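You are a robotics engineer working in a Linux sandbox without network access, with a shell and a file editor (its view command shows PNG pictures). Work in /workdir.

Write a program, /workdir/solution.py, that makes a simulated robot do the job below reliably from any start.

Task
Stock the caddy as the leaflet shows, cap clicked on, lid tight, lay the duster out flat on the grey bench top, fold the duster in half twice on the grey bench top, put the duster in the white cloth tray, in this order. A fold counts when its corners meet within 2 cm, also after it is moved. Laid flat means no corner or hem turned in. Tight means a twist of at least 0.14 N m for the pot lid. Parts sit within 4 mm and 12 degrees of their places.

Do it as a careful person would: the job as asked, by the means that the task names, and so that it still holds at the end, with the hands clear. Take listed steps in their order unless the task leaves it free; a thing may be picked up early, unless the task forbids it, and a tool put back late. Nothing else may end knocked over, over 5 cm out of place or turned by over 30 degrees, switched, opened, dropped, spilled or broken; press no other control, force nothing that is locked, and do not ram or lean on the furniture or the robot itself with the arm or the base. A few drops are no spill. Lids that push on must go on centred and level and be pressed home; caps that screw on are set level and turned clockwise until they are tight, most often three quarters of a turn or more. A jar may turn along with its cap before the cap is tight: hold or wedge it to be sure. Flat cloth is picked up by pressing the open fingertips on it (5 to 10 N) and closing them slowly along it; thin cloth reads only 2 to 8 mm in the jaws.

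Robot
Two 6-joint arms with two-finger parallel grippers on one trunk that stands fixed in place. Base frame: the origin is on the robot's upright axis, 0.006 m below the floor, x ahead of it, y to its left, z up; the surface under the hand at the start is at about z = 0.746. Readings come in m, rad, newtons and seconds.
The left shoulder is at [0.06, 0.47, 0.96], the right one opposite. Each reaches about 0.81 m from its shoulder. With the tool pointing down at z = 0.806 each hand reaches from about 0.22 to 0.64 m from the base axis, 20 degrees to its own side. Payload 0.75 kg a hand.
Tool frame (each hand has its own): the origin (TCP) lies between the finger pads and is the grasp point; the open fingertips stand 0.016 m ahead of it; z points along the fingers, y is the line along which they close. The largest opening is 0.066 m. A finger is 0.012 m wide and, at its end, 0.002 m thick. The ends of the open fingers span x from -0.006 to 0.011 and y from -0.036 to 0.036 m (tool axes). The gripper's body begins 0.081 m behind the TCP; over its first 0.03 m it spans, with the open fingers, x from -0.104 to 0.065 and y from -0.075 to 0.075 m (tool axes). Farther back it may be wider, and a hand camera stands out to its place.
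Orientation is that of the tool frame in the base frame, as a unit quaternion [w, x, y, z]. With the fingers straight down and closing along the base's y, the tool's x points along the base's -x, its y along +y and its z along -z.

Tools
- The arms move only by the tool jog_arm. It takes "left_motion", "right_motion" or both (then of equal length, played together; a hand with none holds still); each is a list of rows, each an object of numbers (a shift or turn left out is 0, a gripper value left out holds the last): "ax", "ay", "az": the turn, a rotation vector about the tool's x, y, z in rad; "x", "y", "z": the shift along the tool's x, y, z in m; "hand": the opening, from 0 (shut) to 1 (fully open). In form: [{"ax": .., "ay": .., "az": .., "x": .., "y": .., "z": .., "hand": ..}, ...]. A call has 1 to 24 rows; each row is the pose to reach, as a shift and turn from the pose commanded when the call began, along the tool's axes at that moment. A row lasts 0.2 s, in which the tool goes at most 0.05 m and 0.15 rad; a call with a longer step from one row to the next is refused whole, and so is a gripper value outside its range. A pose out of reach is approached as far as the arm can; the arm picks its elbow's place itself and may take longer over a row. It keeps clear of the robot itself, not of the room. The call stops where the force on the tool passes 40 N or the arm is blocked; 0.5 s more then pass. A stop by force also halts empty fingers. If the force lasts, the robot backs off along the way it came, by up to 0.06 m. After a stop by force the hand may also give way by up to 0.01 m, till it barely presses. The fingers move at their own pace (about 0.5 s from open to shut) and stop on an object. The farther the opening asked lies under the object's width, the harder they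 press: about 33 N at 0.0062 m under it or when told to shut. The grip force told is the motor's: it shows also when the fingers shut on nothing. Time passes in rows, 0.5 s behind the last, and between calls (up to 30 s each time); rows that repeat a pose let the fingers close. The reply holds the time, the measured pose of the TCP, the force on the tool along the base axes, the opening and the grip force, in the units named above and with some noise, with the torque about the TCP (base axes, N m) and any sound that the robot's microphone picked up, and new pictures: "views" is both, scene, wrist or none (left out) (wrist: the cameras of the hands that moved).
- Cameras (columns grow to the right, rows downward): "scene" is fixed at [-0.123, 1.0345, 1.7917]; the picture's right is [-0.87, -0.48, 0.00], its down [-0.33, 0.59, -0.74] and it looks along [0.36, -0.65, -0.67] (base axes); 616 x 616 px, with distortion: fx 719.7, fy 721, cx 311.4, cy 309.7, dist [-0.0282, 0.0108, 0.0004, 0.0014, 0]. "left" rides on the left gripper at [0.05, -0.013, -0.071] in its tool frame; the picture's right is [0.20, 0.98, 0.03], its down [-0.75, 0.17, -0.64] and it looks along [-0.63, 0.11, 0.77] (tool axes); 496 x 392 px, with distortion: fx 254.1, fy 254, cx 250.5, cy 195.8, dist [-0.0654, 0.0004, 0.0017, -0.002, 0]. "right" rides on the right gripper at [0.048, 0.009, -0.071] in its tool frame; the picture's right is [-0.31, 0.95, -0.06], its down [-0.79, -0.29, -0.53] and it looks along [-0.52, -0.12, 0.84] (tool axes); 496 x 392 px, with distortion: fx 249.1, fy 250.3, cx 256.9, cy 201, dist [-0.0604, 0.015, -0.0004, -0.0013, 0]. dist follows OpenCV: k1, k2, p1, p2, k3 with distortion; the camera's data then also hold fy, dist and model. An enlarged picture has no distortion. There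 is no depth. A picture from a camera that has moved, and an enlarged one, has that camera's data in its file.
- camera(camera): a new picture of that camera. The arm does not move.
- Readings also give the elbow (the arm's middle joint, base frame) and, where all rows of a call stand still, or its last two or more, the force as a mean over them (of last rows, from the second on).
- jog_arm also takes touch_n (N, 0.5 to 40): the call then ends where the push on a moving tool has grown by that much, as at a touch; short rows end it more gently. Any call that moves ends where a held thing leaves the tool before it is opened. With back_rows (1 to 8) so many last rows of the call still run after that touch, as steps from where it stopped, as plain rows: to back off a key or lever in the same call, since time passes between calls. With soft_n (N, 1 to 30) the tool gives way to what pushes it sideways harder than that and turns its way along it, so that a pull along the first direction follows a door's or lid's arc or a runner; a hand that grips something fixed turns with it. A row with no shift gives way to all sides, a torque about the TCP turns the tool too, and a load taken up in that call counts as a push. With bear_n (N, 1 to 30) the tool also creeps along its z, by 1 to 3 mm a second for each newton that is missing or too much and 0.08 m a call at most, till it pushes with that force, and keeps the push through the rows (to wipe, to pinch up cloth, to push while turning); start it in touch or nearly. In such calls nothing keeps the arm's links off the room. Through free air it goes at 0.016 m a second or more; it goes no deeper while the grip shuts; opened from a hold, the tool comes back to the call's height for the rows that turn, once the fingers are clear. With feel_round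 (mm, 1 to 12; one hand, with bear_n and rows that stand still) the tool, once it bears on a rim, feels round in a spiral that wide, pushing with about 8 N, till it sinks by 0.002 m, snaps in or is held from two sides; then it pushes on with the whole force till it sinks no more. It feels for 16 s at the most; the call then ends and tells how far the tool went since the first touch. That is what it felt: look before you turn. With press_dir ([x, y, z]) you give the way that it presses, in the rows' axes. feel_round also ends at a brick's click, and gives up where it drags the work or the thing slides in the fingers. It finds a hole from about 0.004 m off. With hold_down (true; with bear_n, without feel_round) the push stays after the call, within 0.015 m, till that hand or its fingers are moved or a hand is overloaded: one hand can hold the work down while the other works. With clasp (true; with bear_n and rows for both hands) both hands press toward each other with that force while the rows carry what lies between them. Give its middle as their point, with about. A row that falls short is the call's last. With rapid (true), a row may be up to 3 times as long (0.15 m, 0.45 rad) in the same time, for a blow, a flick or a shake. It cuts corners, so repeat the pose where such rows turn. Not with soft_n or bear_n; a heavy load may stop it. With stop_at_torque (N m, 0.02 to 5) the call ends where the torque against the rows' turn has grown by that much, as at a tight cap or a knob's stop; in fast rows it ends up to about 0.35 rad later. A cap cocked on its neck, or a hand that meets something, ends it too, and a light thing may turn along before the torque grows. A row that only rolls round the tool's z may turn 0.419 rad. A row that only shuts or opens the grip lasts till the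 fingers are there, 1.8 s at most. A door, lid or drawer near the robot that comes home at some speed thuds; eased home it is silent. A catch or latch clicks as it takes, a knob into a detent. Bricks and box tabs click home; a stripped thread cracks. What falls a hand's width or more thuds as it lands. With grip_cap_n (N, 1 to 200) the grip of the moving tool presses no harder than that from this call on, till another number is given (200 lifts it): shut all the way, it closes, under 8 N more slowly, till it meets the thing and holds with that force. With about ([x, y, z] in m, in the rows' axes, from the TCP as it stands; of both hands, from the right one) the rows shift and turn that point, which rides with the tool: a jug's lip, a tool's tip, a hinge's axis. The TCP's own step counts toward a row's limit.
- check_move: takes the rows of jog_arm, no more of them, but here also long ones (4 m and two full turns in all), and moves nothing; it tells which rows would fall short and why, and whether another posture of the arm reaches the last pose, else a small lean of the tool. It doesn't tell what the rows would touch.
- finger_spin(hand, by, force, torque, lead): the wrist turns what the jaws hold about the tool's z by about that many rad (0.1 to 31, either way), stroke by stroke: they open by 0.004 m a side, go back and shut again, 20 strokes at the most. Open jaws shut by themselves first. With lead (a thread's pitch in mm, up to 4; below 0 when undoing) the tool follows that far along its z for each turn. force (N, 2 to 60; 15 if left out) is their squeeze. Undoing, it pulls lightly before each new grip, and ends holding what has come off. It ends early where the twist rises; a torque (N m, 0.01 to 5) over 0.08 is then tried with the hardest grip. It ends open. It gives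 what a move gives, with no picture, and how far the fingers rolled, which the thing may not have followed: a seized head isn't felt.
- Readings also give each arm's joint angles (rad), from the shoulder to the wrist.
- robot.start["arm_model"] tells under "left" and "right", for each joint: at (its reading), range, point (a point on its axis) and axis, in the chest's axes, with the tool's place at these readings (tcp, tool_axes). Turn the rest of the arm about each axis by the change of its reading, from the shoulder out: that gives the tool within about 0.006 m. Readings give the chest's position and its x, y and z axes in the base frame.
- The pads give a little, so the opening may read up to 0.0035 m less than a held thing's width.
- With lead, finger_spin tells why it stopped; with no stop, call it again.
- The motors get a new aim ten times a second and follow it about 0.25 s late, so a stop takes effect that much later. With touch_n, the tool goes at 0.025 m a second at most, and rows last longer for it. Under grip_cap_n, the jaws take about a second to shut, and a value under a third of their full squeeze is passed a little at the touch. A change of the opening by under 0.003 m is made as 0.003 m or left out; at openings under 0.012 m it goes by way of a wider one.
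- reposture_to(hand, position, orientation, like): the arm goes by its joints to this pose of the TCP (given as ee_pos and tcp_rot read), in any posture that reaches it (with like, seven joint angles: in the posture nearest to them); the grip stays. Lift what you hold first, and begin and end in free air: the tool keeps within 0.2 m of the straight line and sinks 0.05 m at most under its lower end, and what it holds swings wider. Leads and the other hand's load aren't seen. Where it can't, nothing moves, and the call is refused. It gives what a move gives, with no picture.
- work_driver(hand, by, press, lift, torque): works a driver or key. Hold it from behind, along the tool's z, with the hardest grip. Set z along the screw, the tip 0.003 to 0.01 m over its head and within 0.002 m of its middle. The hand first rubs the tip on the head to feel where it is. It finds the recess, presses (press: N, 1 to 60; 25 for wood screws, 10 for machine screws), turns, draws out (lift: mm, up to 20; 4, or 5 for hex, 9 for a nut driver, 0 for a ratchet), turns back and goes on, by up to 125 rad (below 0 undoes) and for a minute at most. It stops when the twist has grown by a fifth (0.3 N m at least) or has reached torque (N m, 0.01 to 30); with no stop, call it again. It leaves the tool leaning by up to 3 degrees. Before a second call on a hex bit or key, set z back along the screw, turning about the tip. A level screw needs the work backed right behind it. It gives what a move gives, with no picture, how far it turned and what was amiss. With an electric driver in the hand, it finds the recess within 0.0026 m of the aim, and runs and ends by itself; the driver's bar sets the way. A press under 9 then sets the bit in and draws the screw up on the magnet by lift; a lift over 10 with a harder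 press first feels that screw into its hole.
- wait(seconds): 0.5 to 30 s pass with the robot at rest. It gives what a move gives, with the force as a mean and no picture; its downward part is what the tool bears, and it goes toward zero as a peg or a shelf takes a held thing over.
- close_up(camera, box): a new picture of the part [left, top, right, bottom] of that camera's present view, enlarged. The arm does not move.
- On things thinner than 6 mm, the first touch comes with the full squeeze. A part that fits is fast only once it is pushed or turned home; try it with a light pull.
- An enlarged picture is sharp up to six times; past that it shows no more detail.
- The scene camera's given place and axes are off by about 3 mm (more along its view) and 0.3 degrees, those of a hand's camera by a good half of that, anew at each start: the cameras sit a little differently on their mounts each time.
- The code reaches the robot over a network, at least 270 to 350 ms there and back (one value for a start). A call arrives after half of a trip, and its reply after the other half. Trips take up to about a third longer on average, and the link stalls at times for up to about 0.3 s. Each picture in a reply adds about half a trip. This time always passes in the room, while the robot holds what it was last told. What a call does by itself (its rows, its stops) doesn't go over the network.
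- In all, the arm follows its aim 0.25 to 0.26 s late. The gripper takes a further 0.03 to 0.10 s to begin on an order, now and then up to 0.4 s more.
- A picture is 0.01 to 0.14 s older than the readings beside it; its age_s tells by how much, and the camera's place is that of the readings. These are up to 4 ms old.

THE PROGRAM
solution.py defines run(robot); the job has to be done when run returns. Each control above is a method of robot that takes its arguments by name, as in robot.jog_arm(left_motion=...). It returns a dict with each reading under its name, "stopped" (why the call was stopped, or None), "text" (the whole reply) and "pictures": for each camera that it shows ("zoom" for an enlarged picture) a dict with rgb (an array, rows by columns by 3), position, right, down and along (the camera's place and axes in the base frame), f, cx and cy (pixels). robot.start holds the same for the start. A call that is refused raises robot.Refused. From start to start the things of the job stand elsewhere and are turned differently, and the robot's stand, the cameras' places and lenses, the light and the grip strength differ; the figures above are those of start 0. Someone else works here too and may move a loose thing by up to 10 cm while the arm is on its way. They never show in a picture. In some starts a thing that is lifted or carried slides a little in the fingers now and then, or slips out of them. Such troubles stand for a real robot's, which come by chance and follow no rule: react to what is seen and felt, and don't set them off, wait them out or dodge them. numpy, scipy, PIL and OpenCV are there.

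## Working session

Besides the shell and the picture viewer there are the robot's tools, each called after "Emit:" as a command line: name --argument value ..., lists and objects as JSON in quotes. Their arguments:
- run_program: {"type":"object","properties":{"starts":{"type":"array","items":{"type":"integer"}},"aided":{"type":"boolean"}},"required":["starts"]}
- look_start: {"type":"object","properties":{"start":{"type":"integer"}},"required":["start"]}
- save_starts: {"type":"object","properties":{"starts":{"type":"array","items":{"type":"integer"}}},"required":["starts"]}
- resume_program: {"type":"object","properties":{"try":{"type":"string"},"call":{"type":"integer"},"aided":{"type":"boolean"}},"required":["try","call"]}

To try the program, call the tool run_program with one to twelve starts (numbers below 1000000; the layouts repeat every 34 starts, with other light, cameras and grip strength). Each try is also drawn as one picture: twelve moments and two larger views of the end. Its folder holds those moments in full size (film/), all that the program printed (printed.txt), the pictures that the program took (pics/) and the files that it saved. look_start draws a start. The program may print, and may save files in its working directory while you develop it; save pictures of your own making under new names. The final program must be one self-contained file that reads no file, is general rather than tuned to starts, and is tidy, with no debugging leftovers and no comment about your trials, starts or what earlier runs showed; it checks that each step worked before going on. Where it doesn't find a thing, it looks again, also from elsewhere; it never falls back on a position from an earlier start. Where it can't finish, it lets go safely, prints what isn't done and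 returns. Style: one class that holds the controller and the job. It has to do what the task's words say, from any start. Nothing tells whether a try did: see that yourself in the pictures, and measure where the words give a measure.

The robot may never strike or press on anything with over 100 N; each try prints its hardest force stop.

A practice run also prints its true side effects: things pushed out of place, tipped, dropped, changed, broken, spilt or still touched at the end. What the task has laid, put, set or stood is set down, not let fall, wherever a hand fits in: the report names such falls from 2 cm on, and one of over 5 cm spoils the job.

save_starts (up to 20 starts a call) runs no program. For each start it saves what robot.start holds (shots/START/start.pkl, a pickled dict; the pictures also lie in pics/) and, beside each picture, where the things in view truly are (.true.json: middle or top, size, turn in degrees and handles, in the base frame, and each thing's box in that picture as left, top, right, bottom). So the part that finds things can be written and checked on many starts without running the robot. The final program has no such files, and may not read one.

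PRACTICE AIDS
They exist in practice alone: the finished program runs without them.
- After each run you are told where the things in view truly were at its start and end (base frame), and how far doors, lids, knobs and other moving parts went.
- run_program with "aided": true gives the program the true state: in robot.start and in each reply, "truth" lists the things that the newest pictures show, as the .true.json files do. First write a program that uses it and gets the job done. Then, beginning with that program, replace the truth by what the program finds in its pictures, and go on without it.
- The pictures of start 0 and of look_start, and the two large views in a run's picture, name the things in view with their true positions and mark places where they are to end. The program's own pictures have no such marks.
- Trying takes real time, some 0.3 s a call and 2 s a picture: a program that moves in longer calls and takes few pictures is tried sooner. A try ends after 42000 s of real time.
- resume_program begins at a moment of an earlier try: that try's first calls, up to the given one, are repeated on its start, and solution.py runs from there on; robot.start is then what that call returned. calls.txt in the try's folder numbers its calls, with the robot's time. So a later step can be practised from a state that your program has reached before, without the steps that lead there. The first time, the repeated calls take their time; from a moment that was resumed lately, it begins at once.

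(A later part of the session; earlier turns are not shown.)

```bash
cd /workdir && wc -l src/*.py && cat src/90_job.py && cat tmp/y4.py
```

```text
   311 src/10_head.py
   476 src/20_vision.py
   196 src/30_control.py
   109 src/35_plan.py
   253 src/40_look.py
   196 src/50_find.py
   575 src/60_stock.py
   958 src/70_cloth.py
   130 src/90_job.py
  3204 total

    # ------------------------------------------------------------ the job

    def recover(self):
        """After a mishap: note what the hands have lost, and raise them."""
        self.call("wait", seconds=1.0)
        if self.site is not None:
            self.shed_duster()
        for hand in HANDS:
            if self.held[hand] and not self.holds(hand, self.held[hand][0]):
                name, spot = self.held[hand][0], flat(self.load_pose(hand)[:3, 3])
                self.held[hand], self.lost[name] = None, spot + self.level * UP
                if name != "cap" and length(spot - flat(self.seat(name)[:3, 3])) < 0.02:
                    self.seated.append(name)
            if not self.held[hand]:
                self.set_jaws(hand, self.width(hand) + 0.012)
            tool = self.tool(hand)
            tips = carry(tool, TIPS)
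            if tips[2] < self.level + 0.15:
                raised = self.within_reach(hand, tool[:3, :3], flat(tips) + (self.level + 0.17) * UP)
                if self.tips(OTHER[hand])[2, 3] > self.level + 0.19:
                    self.make_room(hand, [self.posture(hand, raised)])
                self.slide(hand, raised)
        if "caddy" in self.lost:
            self.refind_caddy()
            del self.lost["caddy"]

    def achieve(self, step, tries):
        """Do a step, again if something goes wrong."""
        for self.mishaps in range(tries):
            try:
                if self.mishaps:
                    self.recover()
                return step()
            except (RuntimeError, self.robot.Refused) as error:
                self.note('FAILED', getattr(step, '__name__', None) or step.args, error)  #D
                trouble = error
        raise RuntimeError(trouble)

    def prepare(self):
        """Find the things and calibrate the arms."""
        self.find_caddy()
        self.find_bench()
        self.survey(STANDING, self.bench[:3, 3], 1)
        for hand in (OTHER[self.stocker], self.stocker):
            self.travel(OTHER[hand], self.resting_posture(OTHER[hand], away_from=self.caddy_corners() + 0.2 * UP))
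            if not self.calibrate(hand):
                raise RuntimeError(f"the {hand} hand's camera doesn't see the caddy")
        if self.refind_caddy() > 0.004:
            raise RuntimeError("the caddy was moved")
        self.find_bench(HANDS)
        missing = [name for name in STANDING if name not in self.place]
        if missing:
            self.survey(missing, self.place["caddy"][:3, 3] / 2 + self.bench[:3, 3] / 2 - 0.1 * EX, 8)

    def locate(self, name):
        """Find a thing whose place is not known."""
        bars = [bar for bar in BARS if bar not in self.seated]
        if name not in BARS:
            self.survey([name], self.lost.get(name, self.bench[:3, 3]), 9 + 5 * self.mishaps)
        elif name in self.lost:
            self.find_bars(bars, self.lost.pop(name))
        else:
            if "rest" not in self.place:
                self.locate("rest")
            near = self.place["rest"][:3, 3]
            if not self.find_bars(bars, near) and name not in self.place:
                self.place = {thing: frame for thing, frame in self.place.items() if thing not in bars}
                self.refute("rest")
            elif name not in self.place and self.mishaps:
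                self.find_bars([name], near + 0.13 * heading(2.4 * self.mishaps))
        if name not in self.place:
            raise RuntimeError(f"the {name} was not found")

    def stock(self, name):
        hand, helper = self.stocker, OTHER[self.stocker]
        for _ in range(8):
            if name in self.seated:
                return self.check_seat(name)
            if self.held[hand]:
                self.fit_in(hand)
            elif self.held[helper]:
                (self.hand_over if name in BARS else self.put_aside)(helper)
            elif name in self.place:
                if not any(self.best_placing(hand, (name, grip_of(GRIP_AT[name], lean)), self.seat(name), ("caddy", SEATS[name][0]))
                           for lean in LEANS[:-1]):
                    self.draw_near(name)
                (self.fetch_bar if name in BARS else self.fetch)(name)
            else:
                self.locate(name)
        raise RuntimeError(f"the {name} is not in its place")

    def withdraw(self):
        """Set down what the hands still hold and take them clear of the work."""
        self.recover()
        for hand in HANDS:
            if self.held[hand]:
                self.put_aside(hand)
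        self.park(np.vstack([self.extent(name) for name in self.place] or [self.level * UP]))

    def steps(self):
        """The job's steps in their order: what is to be done, the method for it and its number of tries."""
        yield "find the things", self.prepare, 4
        for name in SEATS:
            yield f"put the {name} in its place", functools.partial(self.stock, name), 14
            if name == "lid":
                yield "tighten the lid", self.tighten_lid, 4
        yield "make room for the duster", self.clear_site, 4
        yield "lay out and fold the duster", self.fold_duster, 12
        yield "put the duster in the tray", self.put_away, 5
        yield "put the caddy back", self.return_caddy, 2

    def work(self):
        steps = list(self.steps())
        try:
            while steps:
                self.achieve(*steps[0][1:])
                self.mark({13: 'cal', 7: 'tight', 4: 'stocked', 3: 'site', 2: 'folded', 1: 'away', 0: 'end'}.get(len(steps) - 1, 'part'))  #D
                del steps[0]
        except Exception as error:
            self.note(traceback.format_exc())  #D
            print(f"Stopped: {error}. Not done: {'; '.join(step[0] for step in steps)}.")
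        try:
            self.achieve(self.withdraw, 3)
        except RuntimeError as error:
            print(f"The hands are not clear: {error}.")


def run(robot):
    Job(robot).work()
def experiment(j):
    V['limit']=5000
    if j.seated:
        S=list(j.steps());j.steps=lambda:S[-3 if j.site is not None else -4:]
        j.mark=lambda n,m=j.mark:(j.__dict__.pop('steps',0),j.__dict__.pop('mark',0),m(n))
    j.work()
```

```bash
cd /workdir && cat src/60_stock.py
```

```text
    # ------------------------------------------------------------ planning holds

    def ease(self, hand, tool, width, skip, load=None, rises=(0.02, 0.045, 0.075), least=0.0005):
        """How good a pose is that is reached from above: the more, the better; None if it won't do."""
        q = self.posture(hand, tool)
        if joint_room(q) < -0.07 or carry(tool, hand_points(width))[:, 2].min() < self.level - 0.003:
            return None
        way = [q] + [self.posture(hand, shifted(tool, rise * UP)) for rise in rises]
        room = min(map(joint_room, way))
        gap = min(self.clearance(hand, p, width, (*skip, "bench", "duster"), load) for p in way)
        if gap < least or room < -0.07 or np.abs(way[-1] - q).max() > 0.8:
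            return None
        return (min(gap, 0.015) * 50 + min(room, 0.2) + 15 * min(room, 0.0) - 0.08 * (abs(q[3]) + abs(q[5]))
                - 2 * max(0.0, 0.95 - q[2]))

    def best_hold(self, hand, load, skip=()):
        """The best way to take a thing with a given grip: (ease, tool pose, opening) or None."""
        name, grip = load
        frame, count = self.place[name], BARS[name][0] * 2 if name in BARS else 32
        outward = bearing(frame[:3, :3].T @ (frame[:3, 3] - SHOULDER[hand])) * (name not in BARS)
        tools = [frame @ pose(about_z(outward + roll), 0) @ inverse(grip) for roll in np.arange(count) * 2 * np.pi / count]
        tools = [tool for tool in tools if abs(tool[2, 1]) < 0.3 and tool[2, 2] < 0]
        if name in BARS:
            tools = [tool for tool in tools
                     if self.clearance(hand, self.posture(hand, tool), 2 * RADIUS[name], ("duster", *BARS)) > 0.002]
        to_duster = self.place.get("duster", frame)[:3, 3] - frame[:3, 3]
        shunned = 0.7 * unit(to_duster) * (length(to_duster) < 0.14)
        for play in (0.016, 0.01, 0.007):
            width = 2 * RADIUS[name] + play
            options = [(ease - abs(tool[2, 1]) - abs(tool[:3, 1] @ shunned) + 40 * play, tool, width) for tool in tools
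                       for ease in [self.ease(hand, tool, width, (name, *skip))] if ease is not None]
            if options:
                return max(options, key=lambda option: option[0])
        return None

    def best_placing(self, hand, load, goal, skip=()):
        """The best tool pose that gives a held thing a pose, turned about the upright at will."""
        name, grip = load
        options = []
        for yaw in np.arange(32) * np.pi / 16:
            tool = hinge(about_z(yaw), carry(goal, HEIGHT[name] / 2 * UP)) @ goal @ inverse(grip)
            ease = self.ease(hand, tool, 2 * RADIUS[name] + 0.008, skip, load)
            if ease is not None:
                options.append((ease + 0.2 * (name == "stone" and abs(np.sin(2 * yaw)) < 0.1), tool))
        return max(options, key=lambda option: option[0], default=None)

    def best_carry(self, hand, name, goal, skip, grips):
        """Of some (cost, grip), the one that best suits a thing's place and its goal: (ease, grip) or None."""
        random, options = np.random.default_rng(self.mishaps), []
        for cost, grip in grips:
            hold = self.best_hold(hand, (name, grip))
            placing = hold and (goal is None and (0.0,) or self.best_placing(hand, (name, grip), goal, skip))
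            if placing:
                options.append((hold[0] + placing[0] - cost + 0.07 * self.mishaps * random.normal(), grip))
        return max(options, key=lambda option: option[0], default=None)

    def seat(self, name, height=None):
        """A part's pose in the caddy, or at another height over it."""
        hole, home = SEATS[name][:2]
        return self.place["caddy"] @ pose(np.eye(3), [*HOLES[hole][:2], home if height is None else height])

    def waysides(self, name, near, mover):
        """Poses on the bench with room for a thing, in reach of the hands that need it, the best first."""
        spots = self.work_area(0.02)
        room = np.min([distance_to(other, frame, spots + 0.008 * UP)
                       for other, frame in self.place.items() if other != name], 0) - 0.035 * (name in BARS)
        reach = np.array([length(flat(spots - SHOULDER[hand])) for hand in (HANDS if name in BARS else (mover, self.stocker))])
        cost = 0.5 * length(flat(spots - near)) - 4 * np.minimum(room, 0.08) + np.abs(reach - 0.5).sum(0)
        good = (room > 0.04) & (reach.min(0) > 0.3) & (reach.max(0) < 0.68) & (self.bench_margin(spots) > 0.05)
        spots = spots[good][np.argsort(cost[good])][:60:6]
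        if name not in BARS:
            return [pose(np.eye(3), spot) for spot in spots]
        return [pose(about_y(way * tilt), spot + [-way * HEIGHT[name] / 2, 0, RADIUS[name] + 0.002])
                for tilt in (np.pi / 2, 1.25, 0.95) for spot in spots for way in (-1, 1)]

    # ------------------------------------------------------------ picking and placing

    def load_pose(self, hand):
        return self.tool(hand) @ self.held[hand][1]

    def holds(self, hand, name):
        return -0.007 < self.width(hand) - 2 * RADIUS[name] < 0.005 and self.now[hand + "_grasp_force"] > 8

    def sight(self, hand, name):
        """Correct a thing's place by a close look from the hand; gives how far it was off."""
        guess, middle = self.place[name], HEIGHT[name] / 2 * UP
        if name in BARS:
            view = self.look(hand, self.extent(name, margin=0.03))
            score, frame = polish([view], outline_of(name), guess, [0.015, 0.04, 0.05, 0.003, 0.001, 0.003], middle)
            self.track_rest([view])
            self.note('sight', name, score, self.miss(name, frame)); self.draw(view, [outline_of(name), outline_of('rest')], [frame, self.place['rest']], name)  #D
        else:
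            score, frame = self.confirm(name, hand, guess, 0.012)
        if score < (0.4 if name == "stone" else 0.25):
            self.lost[name] = self.place.pop(name)[:3, 3]
            raise RuntimeError(f"the {name} is not where it was")
        self.place[name] = frame
        return length(carry(frame, middle) - carry(guess, middle))

    def close_on(self, hand, name, frame):
        """Shut the jaws on a thing that has this pose, which they centre between them."""
        self.play({hand: [self.aim[hand]] * 3}, {hand: np.array([2 * RADIUS[name] + 0.002, 2 * RADIUS[name] - 0.003, 0.0])})
        self.note('closed', hand, name, self.width(hand))  #D
        if not self.holds(hand, name):
            raise RuntimeError(f"the jaws missed the {name}")
        grip = inverse(self.tool(hand)) @ frame
        pinched = carry(grip, carry(inverse(grip), PADS) * UP)
        self.held[hand] = (name, shifted(hinge(swing(grip[:3, 2], grip[:3, 2] * [1, 0, 1]), pinched) @ grip,
                                         -pinched * EY))

    def sees(self, hand, tool, name):
        """Whether a hand at this pose has a thing's foot in its camera's picture."""
        pixel = self.wide_pixels(hand, self.place[name][None, :3, 3], tool @ self.mount[hand])[0]
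        return name in BARS or (pixel > 25).all() and (pixel + 25 < self.wide[hand]["rgb"].shape[1::-1]).all()

    def pick(self, hand, name, grip):
        tool = self.best_hold(hand, (name, grip))[1]
        rise = self.extent(name)[:, 2].max() - carry(tool, TIPS)[2] + 0.025
        lookouts = [shifted(tool, (rise + more) * UP - back * flat(tool[:3, 2]))
                    for more in (0.01, 0.05, 0.1) for back in (0.0, 0.04, 0.08, 0.12, 0.18)]
        lookout = next((lookout for lookout in lookouts if self.sees(hand, lookout, name)
                        and self.clearance(hand, self.posture(hand, lookout), skip=("duster",)) > 0.003), None)
        if lookout is not None:
            self.travel(hand, self.posture(hand, lookout), OPENING)
        if lookout is not None or self.hover(hand, self.extent(name).mean(0), 0.22):
            self.sight(hand, name)
        for grip in [shifted(grip, back * UP) for back in (0.0, 0.001, 0.002)]:
            hold = self.best_hold(hand, (name, grip))
            if hold:
                break
        else:
            raise RuntimeError(f"the {name} can't be taken this way")
        _, tool, width = hold
        if lookout is None or np.abs(self.posture(hand, tool) - self.q[hand]).max() > 0.8:
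            self.travel(hand, self.posture(hand, shifted(tool, rise * UP)))
        self.slide(hand, shifted(tool, (rise - 0.012) * UP), width=width)
        if name not in BARS and self.sees(hand, self.tool(hand), name) and self.sight(hand, name) > 0.004:
            raise RuntimeError(f"the {name} has moved")
        self.approach(hand, tool, (0.007,))
        self.slide(hand, tool, touching=True)
        short = (tool - self.tool(hand))[:3, 3] @ flat(tool[:3, 2])
        if short > 0.001:
            self.slide(hand, shifted(tool, short * flat(tool[:3, 2])), touching=True)
        self.note('pick', name, (self.tool(hand) - tool)[:3, 3] * 1000, 'lean', np.arccos(-tool[2, 2]), 'play', width - 2 * RADIUS[name], 'room', joint_room(self.q[hand]))  #D
        self.lost[name] = self.extent(name).mean(0)
        del self.place[name]
        if self.tool(hand)[2, 3] > tool[2, 3] + 0.005:
            raise RuntimeError(f"the fingers don't get round the {name}")
        self.close_on(hand, name, tool @ grip)
        self.slide(hand, shifted(tool, 0.045 * UP), 0.012)

    def put_aside(self, hand):
        """Set the load down on the bench where it can be taken better, and draw the hand back."""
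        name = self.held[hand][0]
        placings = (self.best_placing(hand, self.held[hand], goal)
                    for goal in self.waysides(name, self.load_pose(hand)[:3, 3], hand))
        _, tool = next(filter(None, placings), (0, None))
        if tool is None:
            raise RuntimeError(f"there is no room to set the {name} down")
        self.travel(hand, self.posture(hand, shifted(tool, 0.045 * UP)))
        self.approach(hand, tool, (0.008,))
        self.slide(hand, shifted(tool, -0.003 * UP), 0.005, touching=True)
        self.place[name] = self.load_pose(hand)
        if name not in BARS:
            self.place[name] = pose(np.eye(3), flat(self.place[name][:3, 3]) + self.level * UP)
        self.let_go(hand)
        if name in BARS:
            self.lost[name] = self.extent(name, self.place.pop(name)).mean(0)

    def let_go(self, hand):
        name = self.held[hand][0]
        rise = self.extent(name, self.load_pose(hand))[:, 2].max() - carry(self.tool(hand), TIPS)[2] + 0.035
        self.set_jaws(hand, 2 * RADIUS[name] + 0.009)
        self.held[hand] = None
        self.slide(hand, shifted(self.tool(hand), rise * UP))

    def meeting(self, giver, grip):
        """Tool poses of giver and taker at which a bar passes into the taker's grip."""
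        taker, (name, given) = OTHER[giver], self.held[giver]
        random, options = np.random.default_rng(0), []
        for _ in range(700):
            spot = np.array([random.uniform(0.34, 0.44), random.uniform(-0.1, 0.1), self.level + random.uniform(0.07, 0.22)])
            rotation = (about_z(SENSE[giver] * np.pi / 2 + random.uniform(-0.7, 0.7)) @ about_y(random.uniform(0.6, 1.1))
                        @ about_z(random.uniform(-0.6, 0.6)))
            frame = pose(rotation, spot - 0.06 * rotation[:, 2])
            sides = BARS[name][0]
            tools = {giver: min((frame @ pose(about_z(flip), 0) @ inverse(given) for flip in (0, np.pi)), key=lambda tool: tool[2, 2]),
                     taker: frame @ pose(about_z(random.integers(sides) * 2 * np.pi / sides), 0) @ inverse(grip)}
            postures = {hand: self.posture(hand, tools[hand]) for hand in HANDS}
            room = min(*map(joint_room, postures.values()), joint_room(self.posture(taker, shifted(tools[taker], 0.06 * frame[:3, 2]))))
            if room > 0.1:
                first, second = (carry(tool, hand_points(0.03)[hand_points(0.03)[:, 2] < -0.03]) for tool in tools.values())
                gap = min(length(first[:, None] - second).min(), *(self.clearance(hand, postures[hand]) for hand in HANDS))
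                options.append((min(room, 0.4) + 30 * min(gap, 0.04) + 60 * min(gap, 0.025) - 2 * spot[2]
                                - 0.05 * sum(abs(q[3]) + abs(q[5]) for q in postures.values()), tools))
        if not options:
            raise RuntimeError("the hands can't meet")
        return max(options, key=lambda option: option[0])[1]

    def hand_over(self, giver):
        """Pass a bar that one hand holds across to the other, which takes it by its upper end."""
        taker, name = OTHER[giver], self.held[giver][0]
        grips = [grip_of(GRIP_AT[name], lean) for lean in LEANS]
        placings = [self.best_placing(taker, (name, grip), self.seat(name), ("caddy",)) for grip in grips]
        grip = grips[np.argmax([placing[0] - 0.1 * rank if placing else -9 for rank, placing in enumerate(placings)])]
        tools = self.meeting(giver, grip)
        relation = inverse(tools[giver] @ self.held[giver][1]) @ tools[taker]
        self.travel(giver, self.posture(giver, tools[giver]))
        frame = self.load_pose(giver)
        start = shifted(frame @ relation, 0.06 * frame[:3, 2])
        self.follow({taker: self.route(taker, self.posture(taker, shifted(start, 0.04 * flat(frame[:3, 2]))))
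                     + self.straight_path(taker, shifted(start, 0.04 * flat(frame[:3, 2])), start)}, {taker: 0.04})
        views = [self.look(hand, self.extent(name, frame, 0.01)) for hand in HANDS]
        score, seen = self.fit_load(views, name, frame, carry(inverse(self.held[giver][1]), PADS) * UP)
        self.note('meet', score, (inverse(frame) @ seen)[:3, 3] * 1000, np.degrees(turn_vector((inverse(frame) @ seen)[:3, :3])), self.miss(name, seen))  #D
        for view in views: self.draw(view, outline_of(name), seen, 'meet_' + name)  #D
        if score > 0.2:
            self.held[giver] = (name, inverse(self.tool(giver)) @ seen)
            if seen[:3, 2] @ frame[:3, 2] < np.cos(0.15):
                return self.slide(taker, shifted(start, 0.06 * flat(frame[:3, 2])))
        tool = self.load_pose(giver) @ relation
        self.approach(taker, tool, (0.045, 0.012, 0.0), -frame[:3, 2])
        self.close_on(taker, name, tool @ grip)
        self.held[giver] = None
        self.set_jaws(giver, 0.034)
        self.slide(giver, self.tool(giver) @ pose(np.eye(3), -0.05 * UP))
        spine = self.arm_spine(taker, self.q[taker])[:, :3]
        self.follow({giver: self.route(giver, self.resting_posture(giver, self.caddy_corners(), spine))})

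    def see_through(self, view, frames):
        """How much is to be doubted that a bar has some poses, for the caddy would show through it."""
        axis = frames[..., None, :3, 3] + np.arange(0.002, 0.072, 0.003)[:, None] * frames[..., None, :3, 2]
        blue = 1 - sample(tint(view, "not blue"), project(view, axis))
        return 0.7 * (blue * in_picture(view, project(view, axis)) * (axis[..., 2] > self.level + CADDY_SIZE[2] + 0.003)).mean(-1)

< truncated lines 237-323 >
...t_aside(hand)
        spot = self.place[name][:3, 3]
        hand = self.nearer_hand(spot)
        if self.hover(hand, spot, 0.25):
            self.sight(hand, name)
        self.drag(name, 0.05 * unit(flat(SHOULDER[hand] - spot)))

    # ------------------------------------------------------------ stocking

    def track_caddy(self, view):
        """Correct the caddy's place by a hand's close view, or failing that by the scene camera."""
        for view in itertools.chain([view], map(self.look, ["scene"], [self.caddy_corners(margin=0.04)])):
            for reach, angle in [(0.005, 0.0), (0.014, 0.0), (0.014, -0.15), (0.014, -0.3)]:
                guess = hinge(about_z(angle), self.seat("pot")[:3, 3]) @ self.place["caddy"]
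                frame, shares, _ = fit_pose([view], caddy_outline, guess, np.array([0, 0, 5, 1, 1, 0]) * reach,
                                            np.geomspace(reach, 0.001, 6))
                self.note('track', shares, self.caddy_fits(view, frame, shares[0], 8 * reach), (frame - self.place["caddy"])[:3, 3] * 1000, self.miss("caddy", frame))  #D
                if self.caddy_fits(view, frame, shares[0], 8 * reach):
                    return self.move_caddy(frame)
            self.draw(view, caddy_outline, frame, 'track')  #D
        self.lost["caddy"] = self.place["caddy"][:3, 3]
        raise RuntimeError("the caddy is not where it was")

    def check_load(self, hand):
        """Measure how a part sits in the hand, and where the caddy under it stands; gives whether the part showed well."""
        name = self.held[hand][0]
        points = np.vstack([self.extent(name, self.load_pose(hand), 0.008),
                            carry(self.seat(name, CADDY_SIZE[2]), box_corners((0.06, 0.06, 0)))])
        views = [self.look(hand, points), self.look("scene", points)]
        guess, pivot = self.load_pose(hand), GRIP_AT[name] * UP
        self.track_caddy(views[0])
        spread = np.array([0.015, 0.05, 0.05 * (name in BARS), 0.002, 0.001, 0.003])
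        score, frame = self.fit_load(views, name, guess, pivot)
        self.note('load', name, 'polish', score, (frame - guess)[:3, 3] * 1000)  #D
        frame, found, _ = fit_pose(views, outline_of(name, True), frame, spread / 2, (0.0012, 0.0007), pivot)
        self.note('   fit', found, (frame - guess)[:3, 3] * 1000, np.degrees(turn_vector((inverse(guess) @ frame)[:3, :3])), self.miss(name, frame))  #D
        for view in views: self.draw(view, [outline_of(name), caddy_outline], [frame, self.place["caddy"]], 'held_' + name)  #D
        self.held[hand] = (name, inverse(self.tool(hand)) @ frame)
        return score > 0.27 or name not in BARS

    def upright(self, hand, name):
        """The tool pose near the present one that has the load upright at its seat."""
        frame = self.load_pose(hand)
        return pose(swing(frame[:3, 2], UP) @ frame[:3, :3], self.seat(name)[:3, 3]) @ inverse(self.held[hand][1])

    def foot_height(self, hand):
        return self.load_pose(hand)[2, 3] - self.level

    def enter(self, hand, name, aside):
        """Lower a part past the rim, stirring it if it stands on that; gives whether it went in."""
        _, home, rim, _ = SEATS[name]
        tool = shifted(self.upright(hand, name), aside + (rim - home) * UP)
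        for gap in (0.008, 0.0035):
            if gap > 0.005 or self.foot_height(hand) > rim + gap + 0.001:
                self.approach(hand, tool, (gap,))
        self.note('over', (self.load_pose(hand) - self.seat(name, rim))[:3, 3] * 1000, self.q[hand])  #D
        self.slide(hand, shifted(tool, -0.004 * UP), 0.003, touching=True)
        for radius in (0.0025, 0.0035, 0.0045, 0.006, 0.0):
            self.note('down', (self.load_pose(hand) - self.seat(name, rim))[:3, 3] * 1000, self.force(hand))  #D
            if self.foot_height(hand) < rim - 0.0025:
                return True
            if radius:
                self.stir(hand, radius)
        return False

    def sink(self, hand, name):
        """Lower a part that has entered; gives whether it got home without leaning over."""
        _, home, rim, _ = SEATS[name]
        urge, stalls = 0.0, 0
        while stalls < 4:
            before = self.foot_height(hand)
            goal = max(before - (0.005 if before > rim - 0.006 else 0.009), home - 0.002)
            self.slide(hand, shifted(self.upright(hand, name), (goal - home - urge) * UP), 0.005, touching=True)
            self.note('sink', (self.load_pose(hand) - self.seat(name))[:3, 3] * 1000, self.force(hand))  #D
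            height = self.foot_height(hand)
            if length(flat((self.load_pose(hand) - self.seat(name))[:3, 3])) > 0.003 + 0.25 * (rim - height):
                return False
            if height < home + (0.0035 if name in BARS else 0.002) or name == "cap":
                break
            urge = np.clip(urge + 0.6 * (height - goal), 0.0, 0.005)
            if height > before - 0.002:
                stalls += 1
                self.stir(hand, 0.003)
        if stalls and name in BARS and self.foot_height(hand) < home + 0.004:
            load = self.held[hand]
            self.check_load(hand)
            seen, self.held[hand] = self.load_pose(hand), load
            return seen[2, 2] > np.cos(0.12) and length((seen - self.seat(name))[:3, 3]) < 0.014
        return name == "cap" or self.foot_height(hand) < home + 0.004

    def fit_in(self, hand):
        """Bring the held part home in the caddy."""
        name = self.held[hand][0]
        hole, home, rim, clear = SEATS[name]
        placing = self.best_placing(hand, self.held[hand], self.seat(name), ("caddy", hole))
        if not placing:
            return self.put_aside(hand)
        self.travel(hand, self.posture(hand, shifted(placing[1], (clear - home + 0.03) * UP)))
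        self.clicked = False
        for attempt in range(7):
            load = self.held[hand]
            for gap in (0.018 if name == "cap" else 0.012, 0.075):
                self.held[hand] = load
                self.slide(hand, shifted(self.upright(hand, name), (rim - home + gap) * UP), 0.012)
                if self.check_load(hand):
                    break
            if self.load_pose(hand)[2, 2] < np.cos(0.15):
                return self.slide(hand, shifted(self.tool(hand), 0.025 * UP))
            if self.enter(hand, name, 0.002 * (attempt > 1) * heading(attempt * 2.4)) and self.sink(hand, name):
                break
            self.slide(hand, shifted(self.tool(hand), (rim + 0.005 - self.foot_height(hand)) * UP), 0.008, touching=True)
        else:
            raise RuntimeError(f"the {name} doesn't go in")
        if name == "cap":
            for force in (10, 18, 24, 28):
                self.push(hand, force)
                if self.clicked:
                    break
            if not self.clicked and self.foot_height(hand) > home - 0.001:
                self.note('NO SNAP', (self.load_pose(hand) - self.seat(name))[:3, 3] * 1000)  #D
                raise RuntimeError("the cap doesn't click on")
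        self.place[name] = self.load_pose(hand)
        self.seated.append(name)
        self.let_go(hand)

    def caddy_views(self):
        """Ever new views of the caddy and what stands in it."""
        points = np.vstack([self.caddy_corners(margin=0.01), self.caddy_corners() + 0.09 * UP])
        self.park(points)
        yield self.look("scene", points)
        for yaw in (-0.5, 0.5):
            if self.hover(self.stocker, points.mean(0), 0.3, yaw):
                yield self.look(self.stocker, points)

    @staticmethod
    def seated_outline(name):
        """The function that gives the edges of a part that stand out of the caddy."""
        return lambda eye: [(points[shown], directions[shown], colour) for points, directions, colour in outline_of(name, True)(eye)
                            for shown in [points[:, 2] > CADDY_SIZE[2] + 0.002 - SEATS[name][1]] if shown.any()]

    def bar_in_hole(self, name, view):
        """The pose of a bar that may lean in its hole."""
        outline, pivot = self.seated_outline(name), 0.012 * UP
        guesses = np.array([self.seat(name) @ hinge(turn(tilt * heading(way)) @ about_z(way), pivot)
                            for tilt in (0.1, 0.19, 0.33)[:2 + (name == "stone")] for way in np.arange(0, 2 * np.pi, 0.035 / tilt)])
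        scores = np.array([agreement(view, outline, guess[None], 0.003)[0] for guess in guesses])
        fits = [polish([view], outline, guess, [0.02, 0.02, 0.4, 0.001, 0.001, 0.001], pivot)
                for guess in (self.seat(name), *guesses[np.argsort(-scores)[:2]])]
        self.note('bar in hole', name, [(round(s - self.see_through(view, f), 2), round(np.degrees(np.arccos(f[2, 2])))) for s, f in fits])  #D
        return max(fits, key=lambda fit: fit[0] - self.see_through(view, fit[1]) - 0.2 * np.arccos(fit[1][2, 2]))[1]

    def check_seat(self, name):
        """Look whether a part that the hand has let go of sits in its place."""
        outline = self.seated_outline(name)
        for view in self.caddy_views():
            self.track_caddy(view)
            score, frame = polish([view], outline, self.seat(name), [0.02, 0.02, 0.4 * (name in BARS), 0.001, 0.001, 0.002], 0 * UP)
            self.note('seat', name, score, (frame - self.seat(name))[:3, 3] * 1000, np.degrees(np.arccos(frame[2, 2])), self.miss(name, self.seat(name)))  #D
            self.draw(view, outline, frame, 'seat_' + name)  #D
            if score - (name in BARS) * self.see_through(view, frame) > {"rod": 0.47, "stone": 0.4, "oil": 0.35}.get(name, 0.25):
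                return
        self.seated.remove(name)
        self.lost[name] = self.lost["caddy"] = self.place.pop(name)[:3, 3]
        raise RuntimeError(f"the {name} didn't stay in its place")

    def lid_stroke(self, hand):
        """Tool poses that turn the lid clockwise, as far and as upright as there is room for."""
        frame, options = self.seat("lid"), []
        way = bearing(frame[:3, 3] - SHOULDER[hand])
        for lean in (0.0, 0.15, 0.3, 0.45, 0.6, 0.75, 0.9):
            runs, last = [[]], None
            for yaw in np.arange(2.6, -2.6, -0.1):
                tool = pose(about_z(way + yaw), frame[:3, 3]) @ inverse(grip_of(0.006, lean))
                q = self.posture(hand, tool)
                if last is not None and np.abs(q - last).max() > 0.35:
                    runs.append([])
                if self.ease(hand, tool, 0.058, ("lid", "pot"), None, (0.025, 0.055), 0.002) is None or q[1] > JOINT_HIGH[1] - 0.03:
                    runs.append([])
                else:
                    runs[-1].append(tool)
                last = q
            stroke = max(runs, key=len)
            bend = min((self.posture(hand, tool)[2] for tool in stroke[len(stroke) // 2:][:1]), default=0.0)
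            options.append((min(len(stroke), 16) + 9 * (len(stroke) > 4) - 10 * lean - 8 * max(0.0, 0.85 - bend), stroke))
        stroke = max(options, key=lambda option: option[0])[1]
        if len(stroke) < 4:
            self.draw_near("lid")
            raise RuntimeError("there is no room to turn the lid")
        return stroke[max(0, len(stroke) // 2 - 10):][:20]

    def wedged(self, hand, tools, tilts):
        """Postures that tilt the pot, held by its lid, in its hole."""
        pivot = self.seat("pot", 0.018)[:3, 3]
        return [self.posture(hand, shifted(hinge(turn(unit(flat(tool[:3, 0])) * tilt), pivot) @ tool, 0.0176 * abs(tilt) * UP))
                for tool, tilt in zip(tools, np.broadcast_to(tilts, len(tools)))]

    def twist(self, hand, stroke, force, tilt=0.0):
        """Turn the lid by one stroke; gives the twist that is felt at its end.

        The pot is kept from turning along by pressing it down, or more firmly by
        tilting it so that it wedges in its hole.
        """
        def aims(tools, parts):
            path = self.wedged(hand, tools, tilt * np.array(parts))
            return {hand: self.lead(hand, path) + [self.strain(hand, q, force * part) for q, part in zip(path, parts)]}

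        self.approach(hand, stroke[0], (0.016, 0.005, 0.0))
        self.set_jaws(hand, 0.0)
        if not self.holds(hand, "lid"):
            raise RuntimeError("the jaws missed the lid")
        self.play(aims(stroke[:1] * 4, (0.25, 0.5, 0.75, 1.0)))
        stopped = self.play(aims(stroke, [1.0] * len(stroke)), stop_at_torque=0.24)["stopped"] or ""
        felt = 0.24 if "torque" in stopped else self.now[hand + "_moment"][2]
        self.note('twist', force, tilt, felt, self.force(hand), self.now[hand + '_moment'], self.width(hand), self.now[hand + '_grasp_force'])  #D
        end = np.argmax([tool[:3, 1] @ self.tool(hand)[:3, 1] for tool in stroke])
        self.play(aims([stroke[end]] * 3, (0.6, 0.2, 0.0)))
        self.set_jaws(hand, 0.058)
        raised = [shifted(tool, 0.05 * UP) for tool in stroke[end::-1]]
        self.follow({hand: self.straight_path(hand, stroke[end], raised[0]) + self.straight_path(hand, raised[0], raised[-1])})
        view = self.look(hand, self.extent("pot", margin=0.035))
        self.note('REL', [(self.true(n)['yaw'], self.true(n)['tilt'], self.true(n)['centre'][2]) for n in ('lid', 'pot', 'caddy') if self.true(n)])  #D
        self.track_caddy(view)
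        return felt

    def tighten_lid(self):
        """Run the lid down its thread, then turn it against the wedged pot till it resists."""
        hand, tilt, firm = self.stocker, 0.19, 0
        stroke = inverse(pose(np.eye(3), self.seat("lid")[:3, 3])) @ self.lid_stroke(hand)
        self.note('stroke', len(stroke), np.arccos(-stroke[0][2, 2]))  #D

        def here(tools):
            return [shifted(tool, self.seat("lid")[:3, 3]) for tool in tools]

        self.travel(hand, self.posture(hand, shifted(here(stroke)[0], 0.05 * UP)), 0.058)
        self.track_caddy(self.look(hand, self.extent("pot", margin=0.035)))
        while self.lid_turn < 9.0:
            self.twist(hand, here(stroke), 12.0 if self.lid_turn else 7.0)
            self.lid_turn += 0.1 * (len(stroke) - 1)
        ways = [(side, [between(stroke[i], stroke[i + 3], part) for part in np.linspace(0, 1, 10)])
                for side in (-1, 1) for i in range(len(stroke) - 3)]
        side, stroke = max(ways, key=lambda way: min(
            min(joint_room(q), 0.2) + 20 * min(self.clearance(hand, q, 0.046, ("lid", "pot")), 0.012) - 0.03 * way[0]
            for q in self.wedged(hand, here(way[1][::3]), 0.26 * way[0])))
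        self.slide(hand, shifted(here(stroke)[0], 0.05 * UP))
        for _ in range(14):
            before = self.place["caddy"]
            felt = self.twist(hand, here(stroke), 6.0, side * tilt)
            dragged = before[:3, 1] @ self.place["caddy"][:3, 0] < -0.07
            firm += int(felt > 0.21) + int(felt > 0.34) + int(dragged)
            if firm >= 2:
                return
            tilt = min(tilt + 0.02 * (felt <= 0.21 and not dragged), 0.32)
        raise RuntimeError("the lid doesn't get tight")
```

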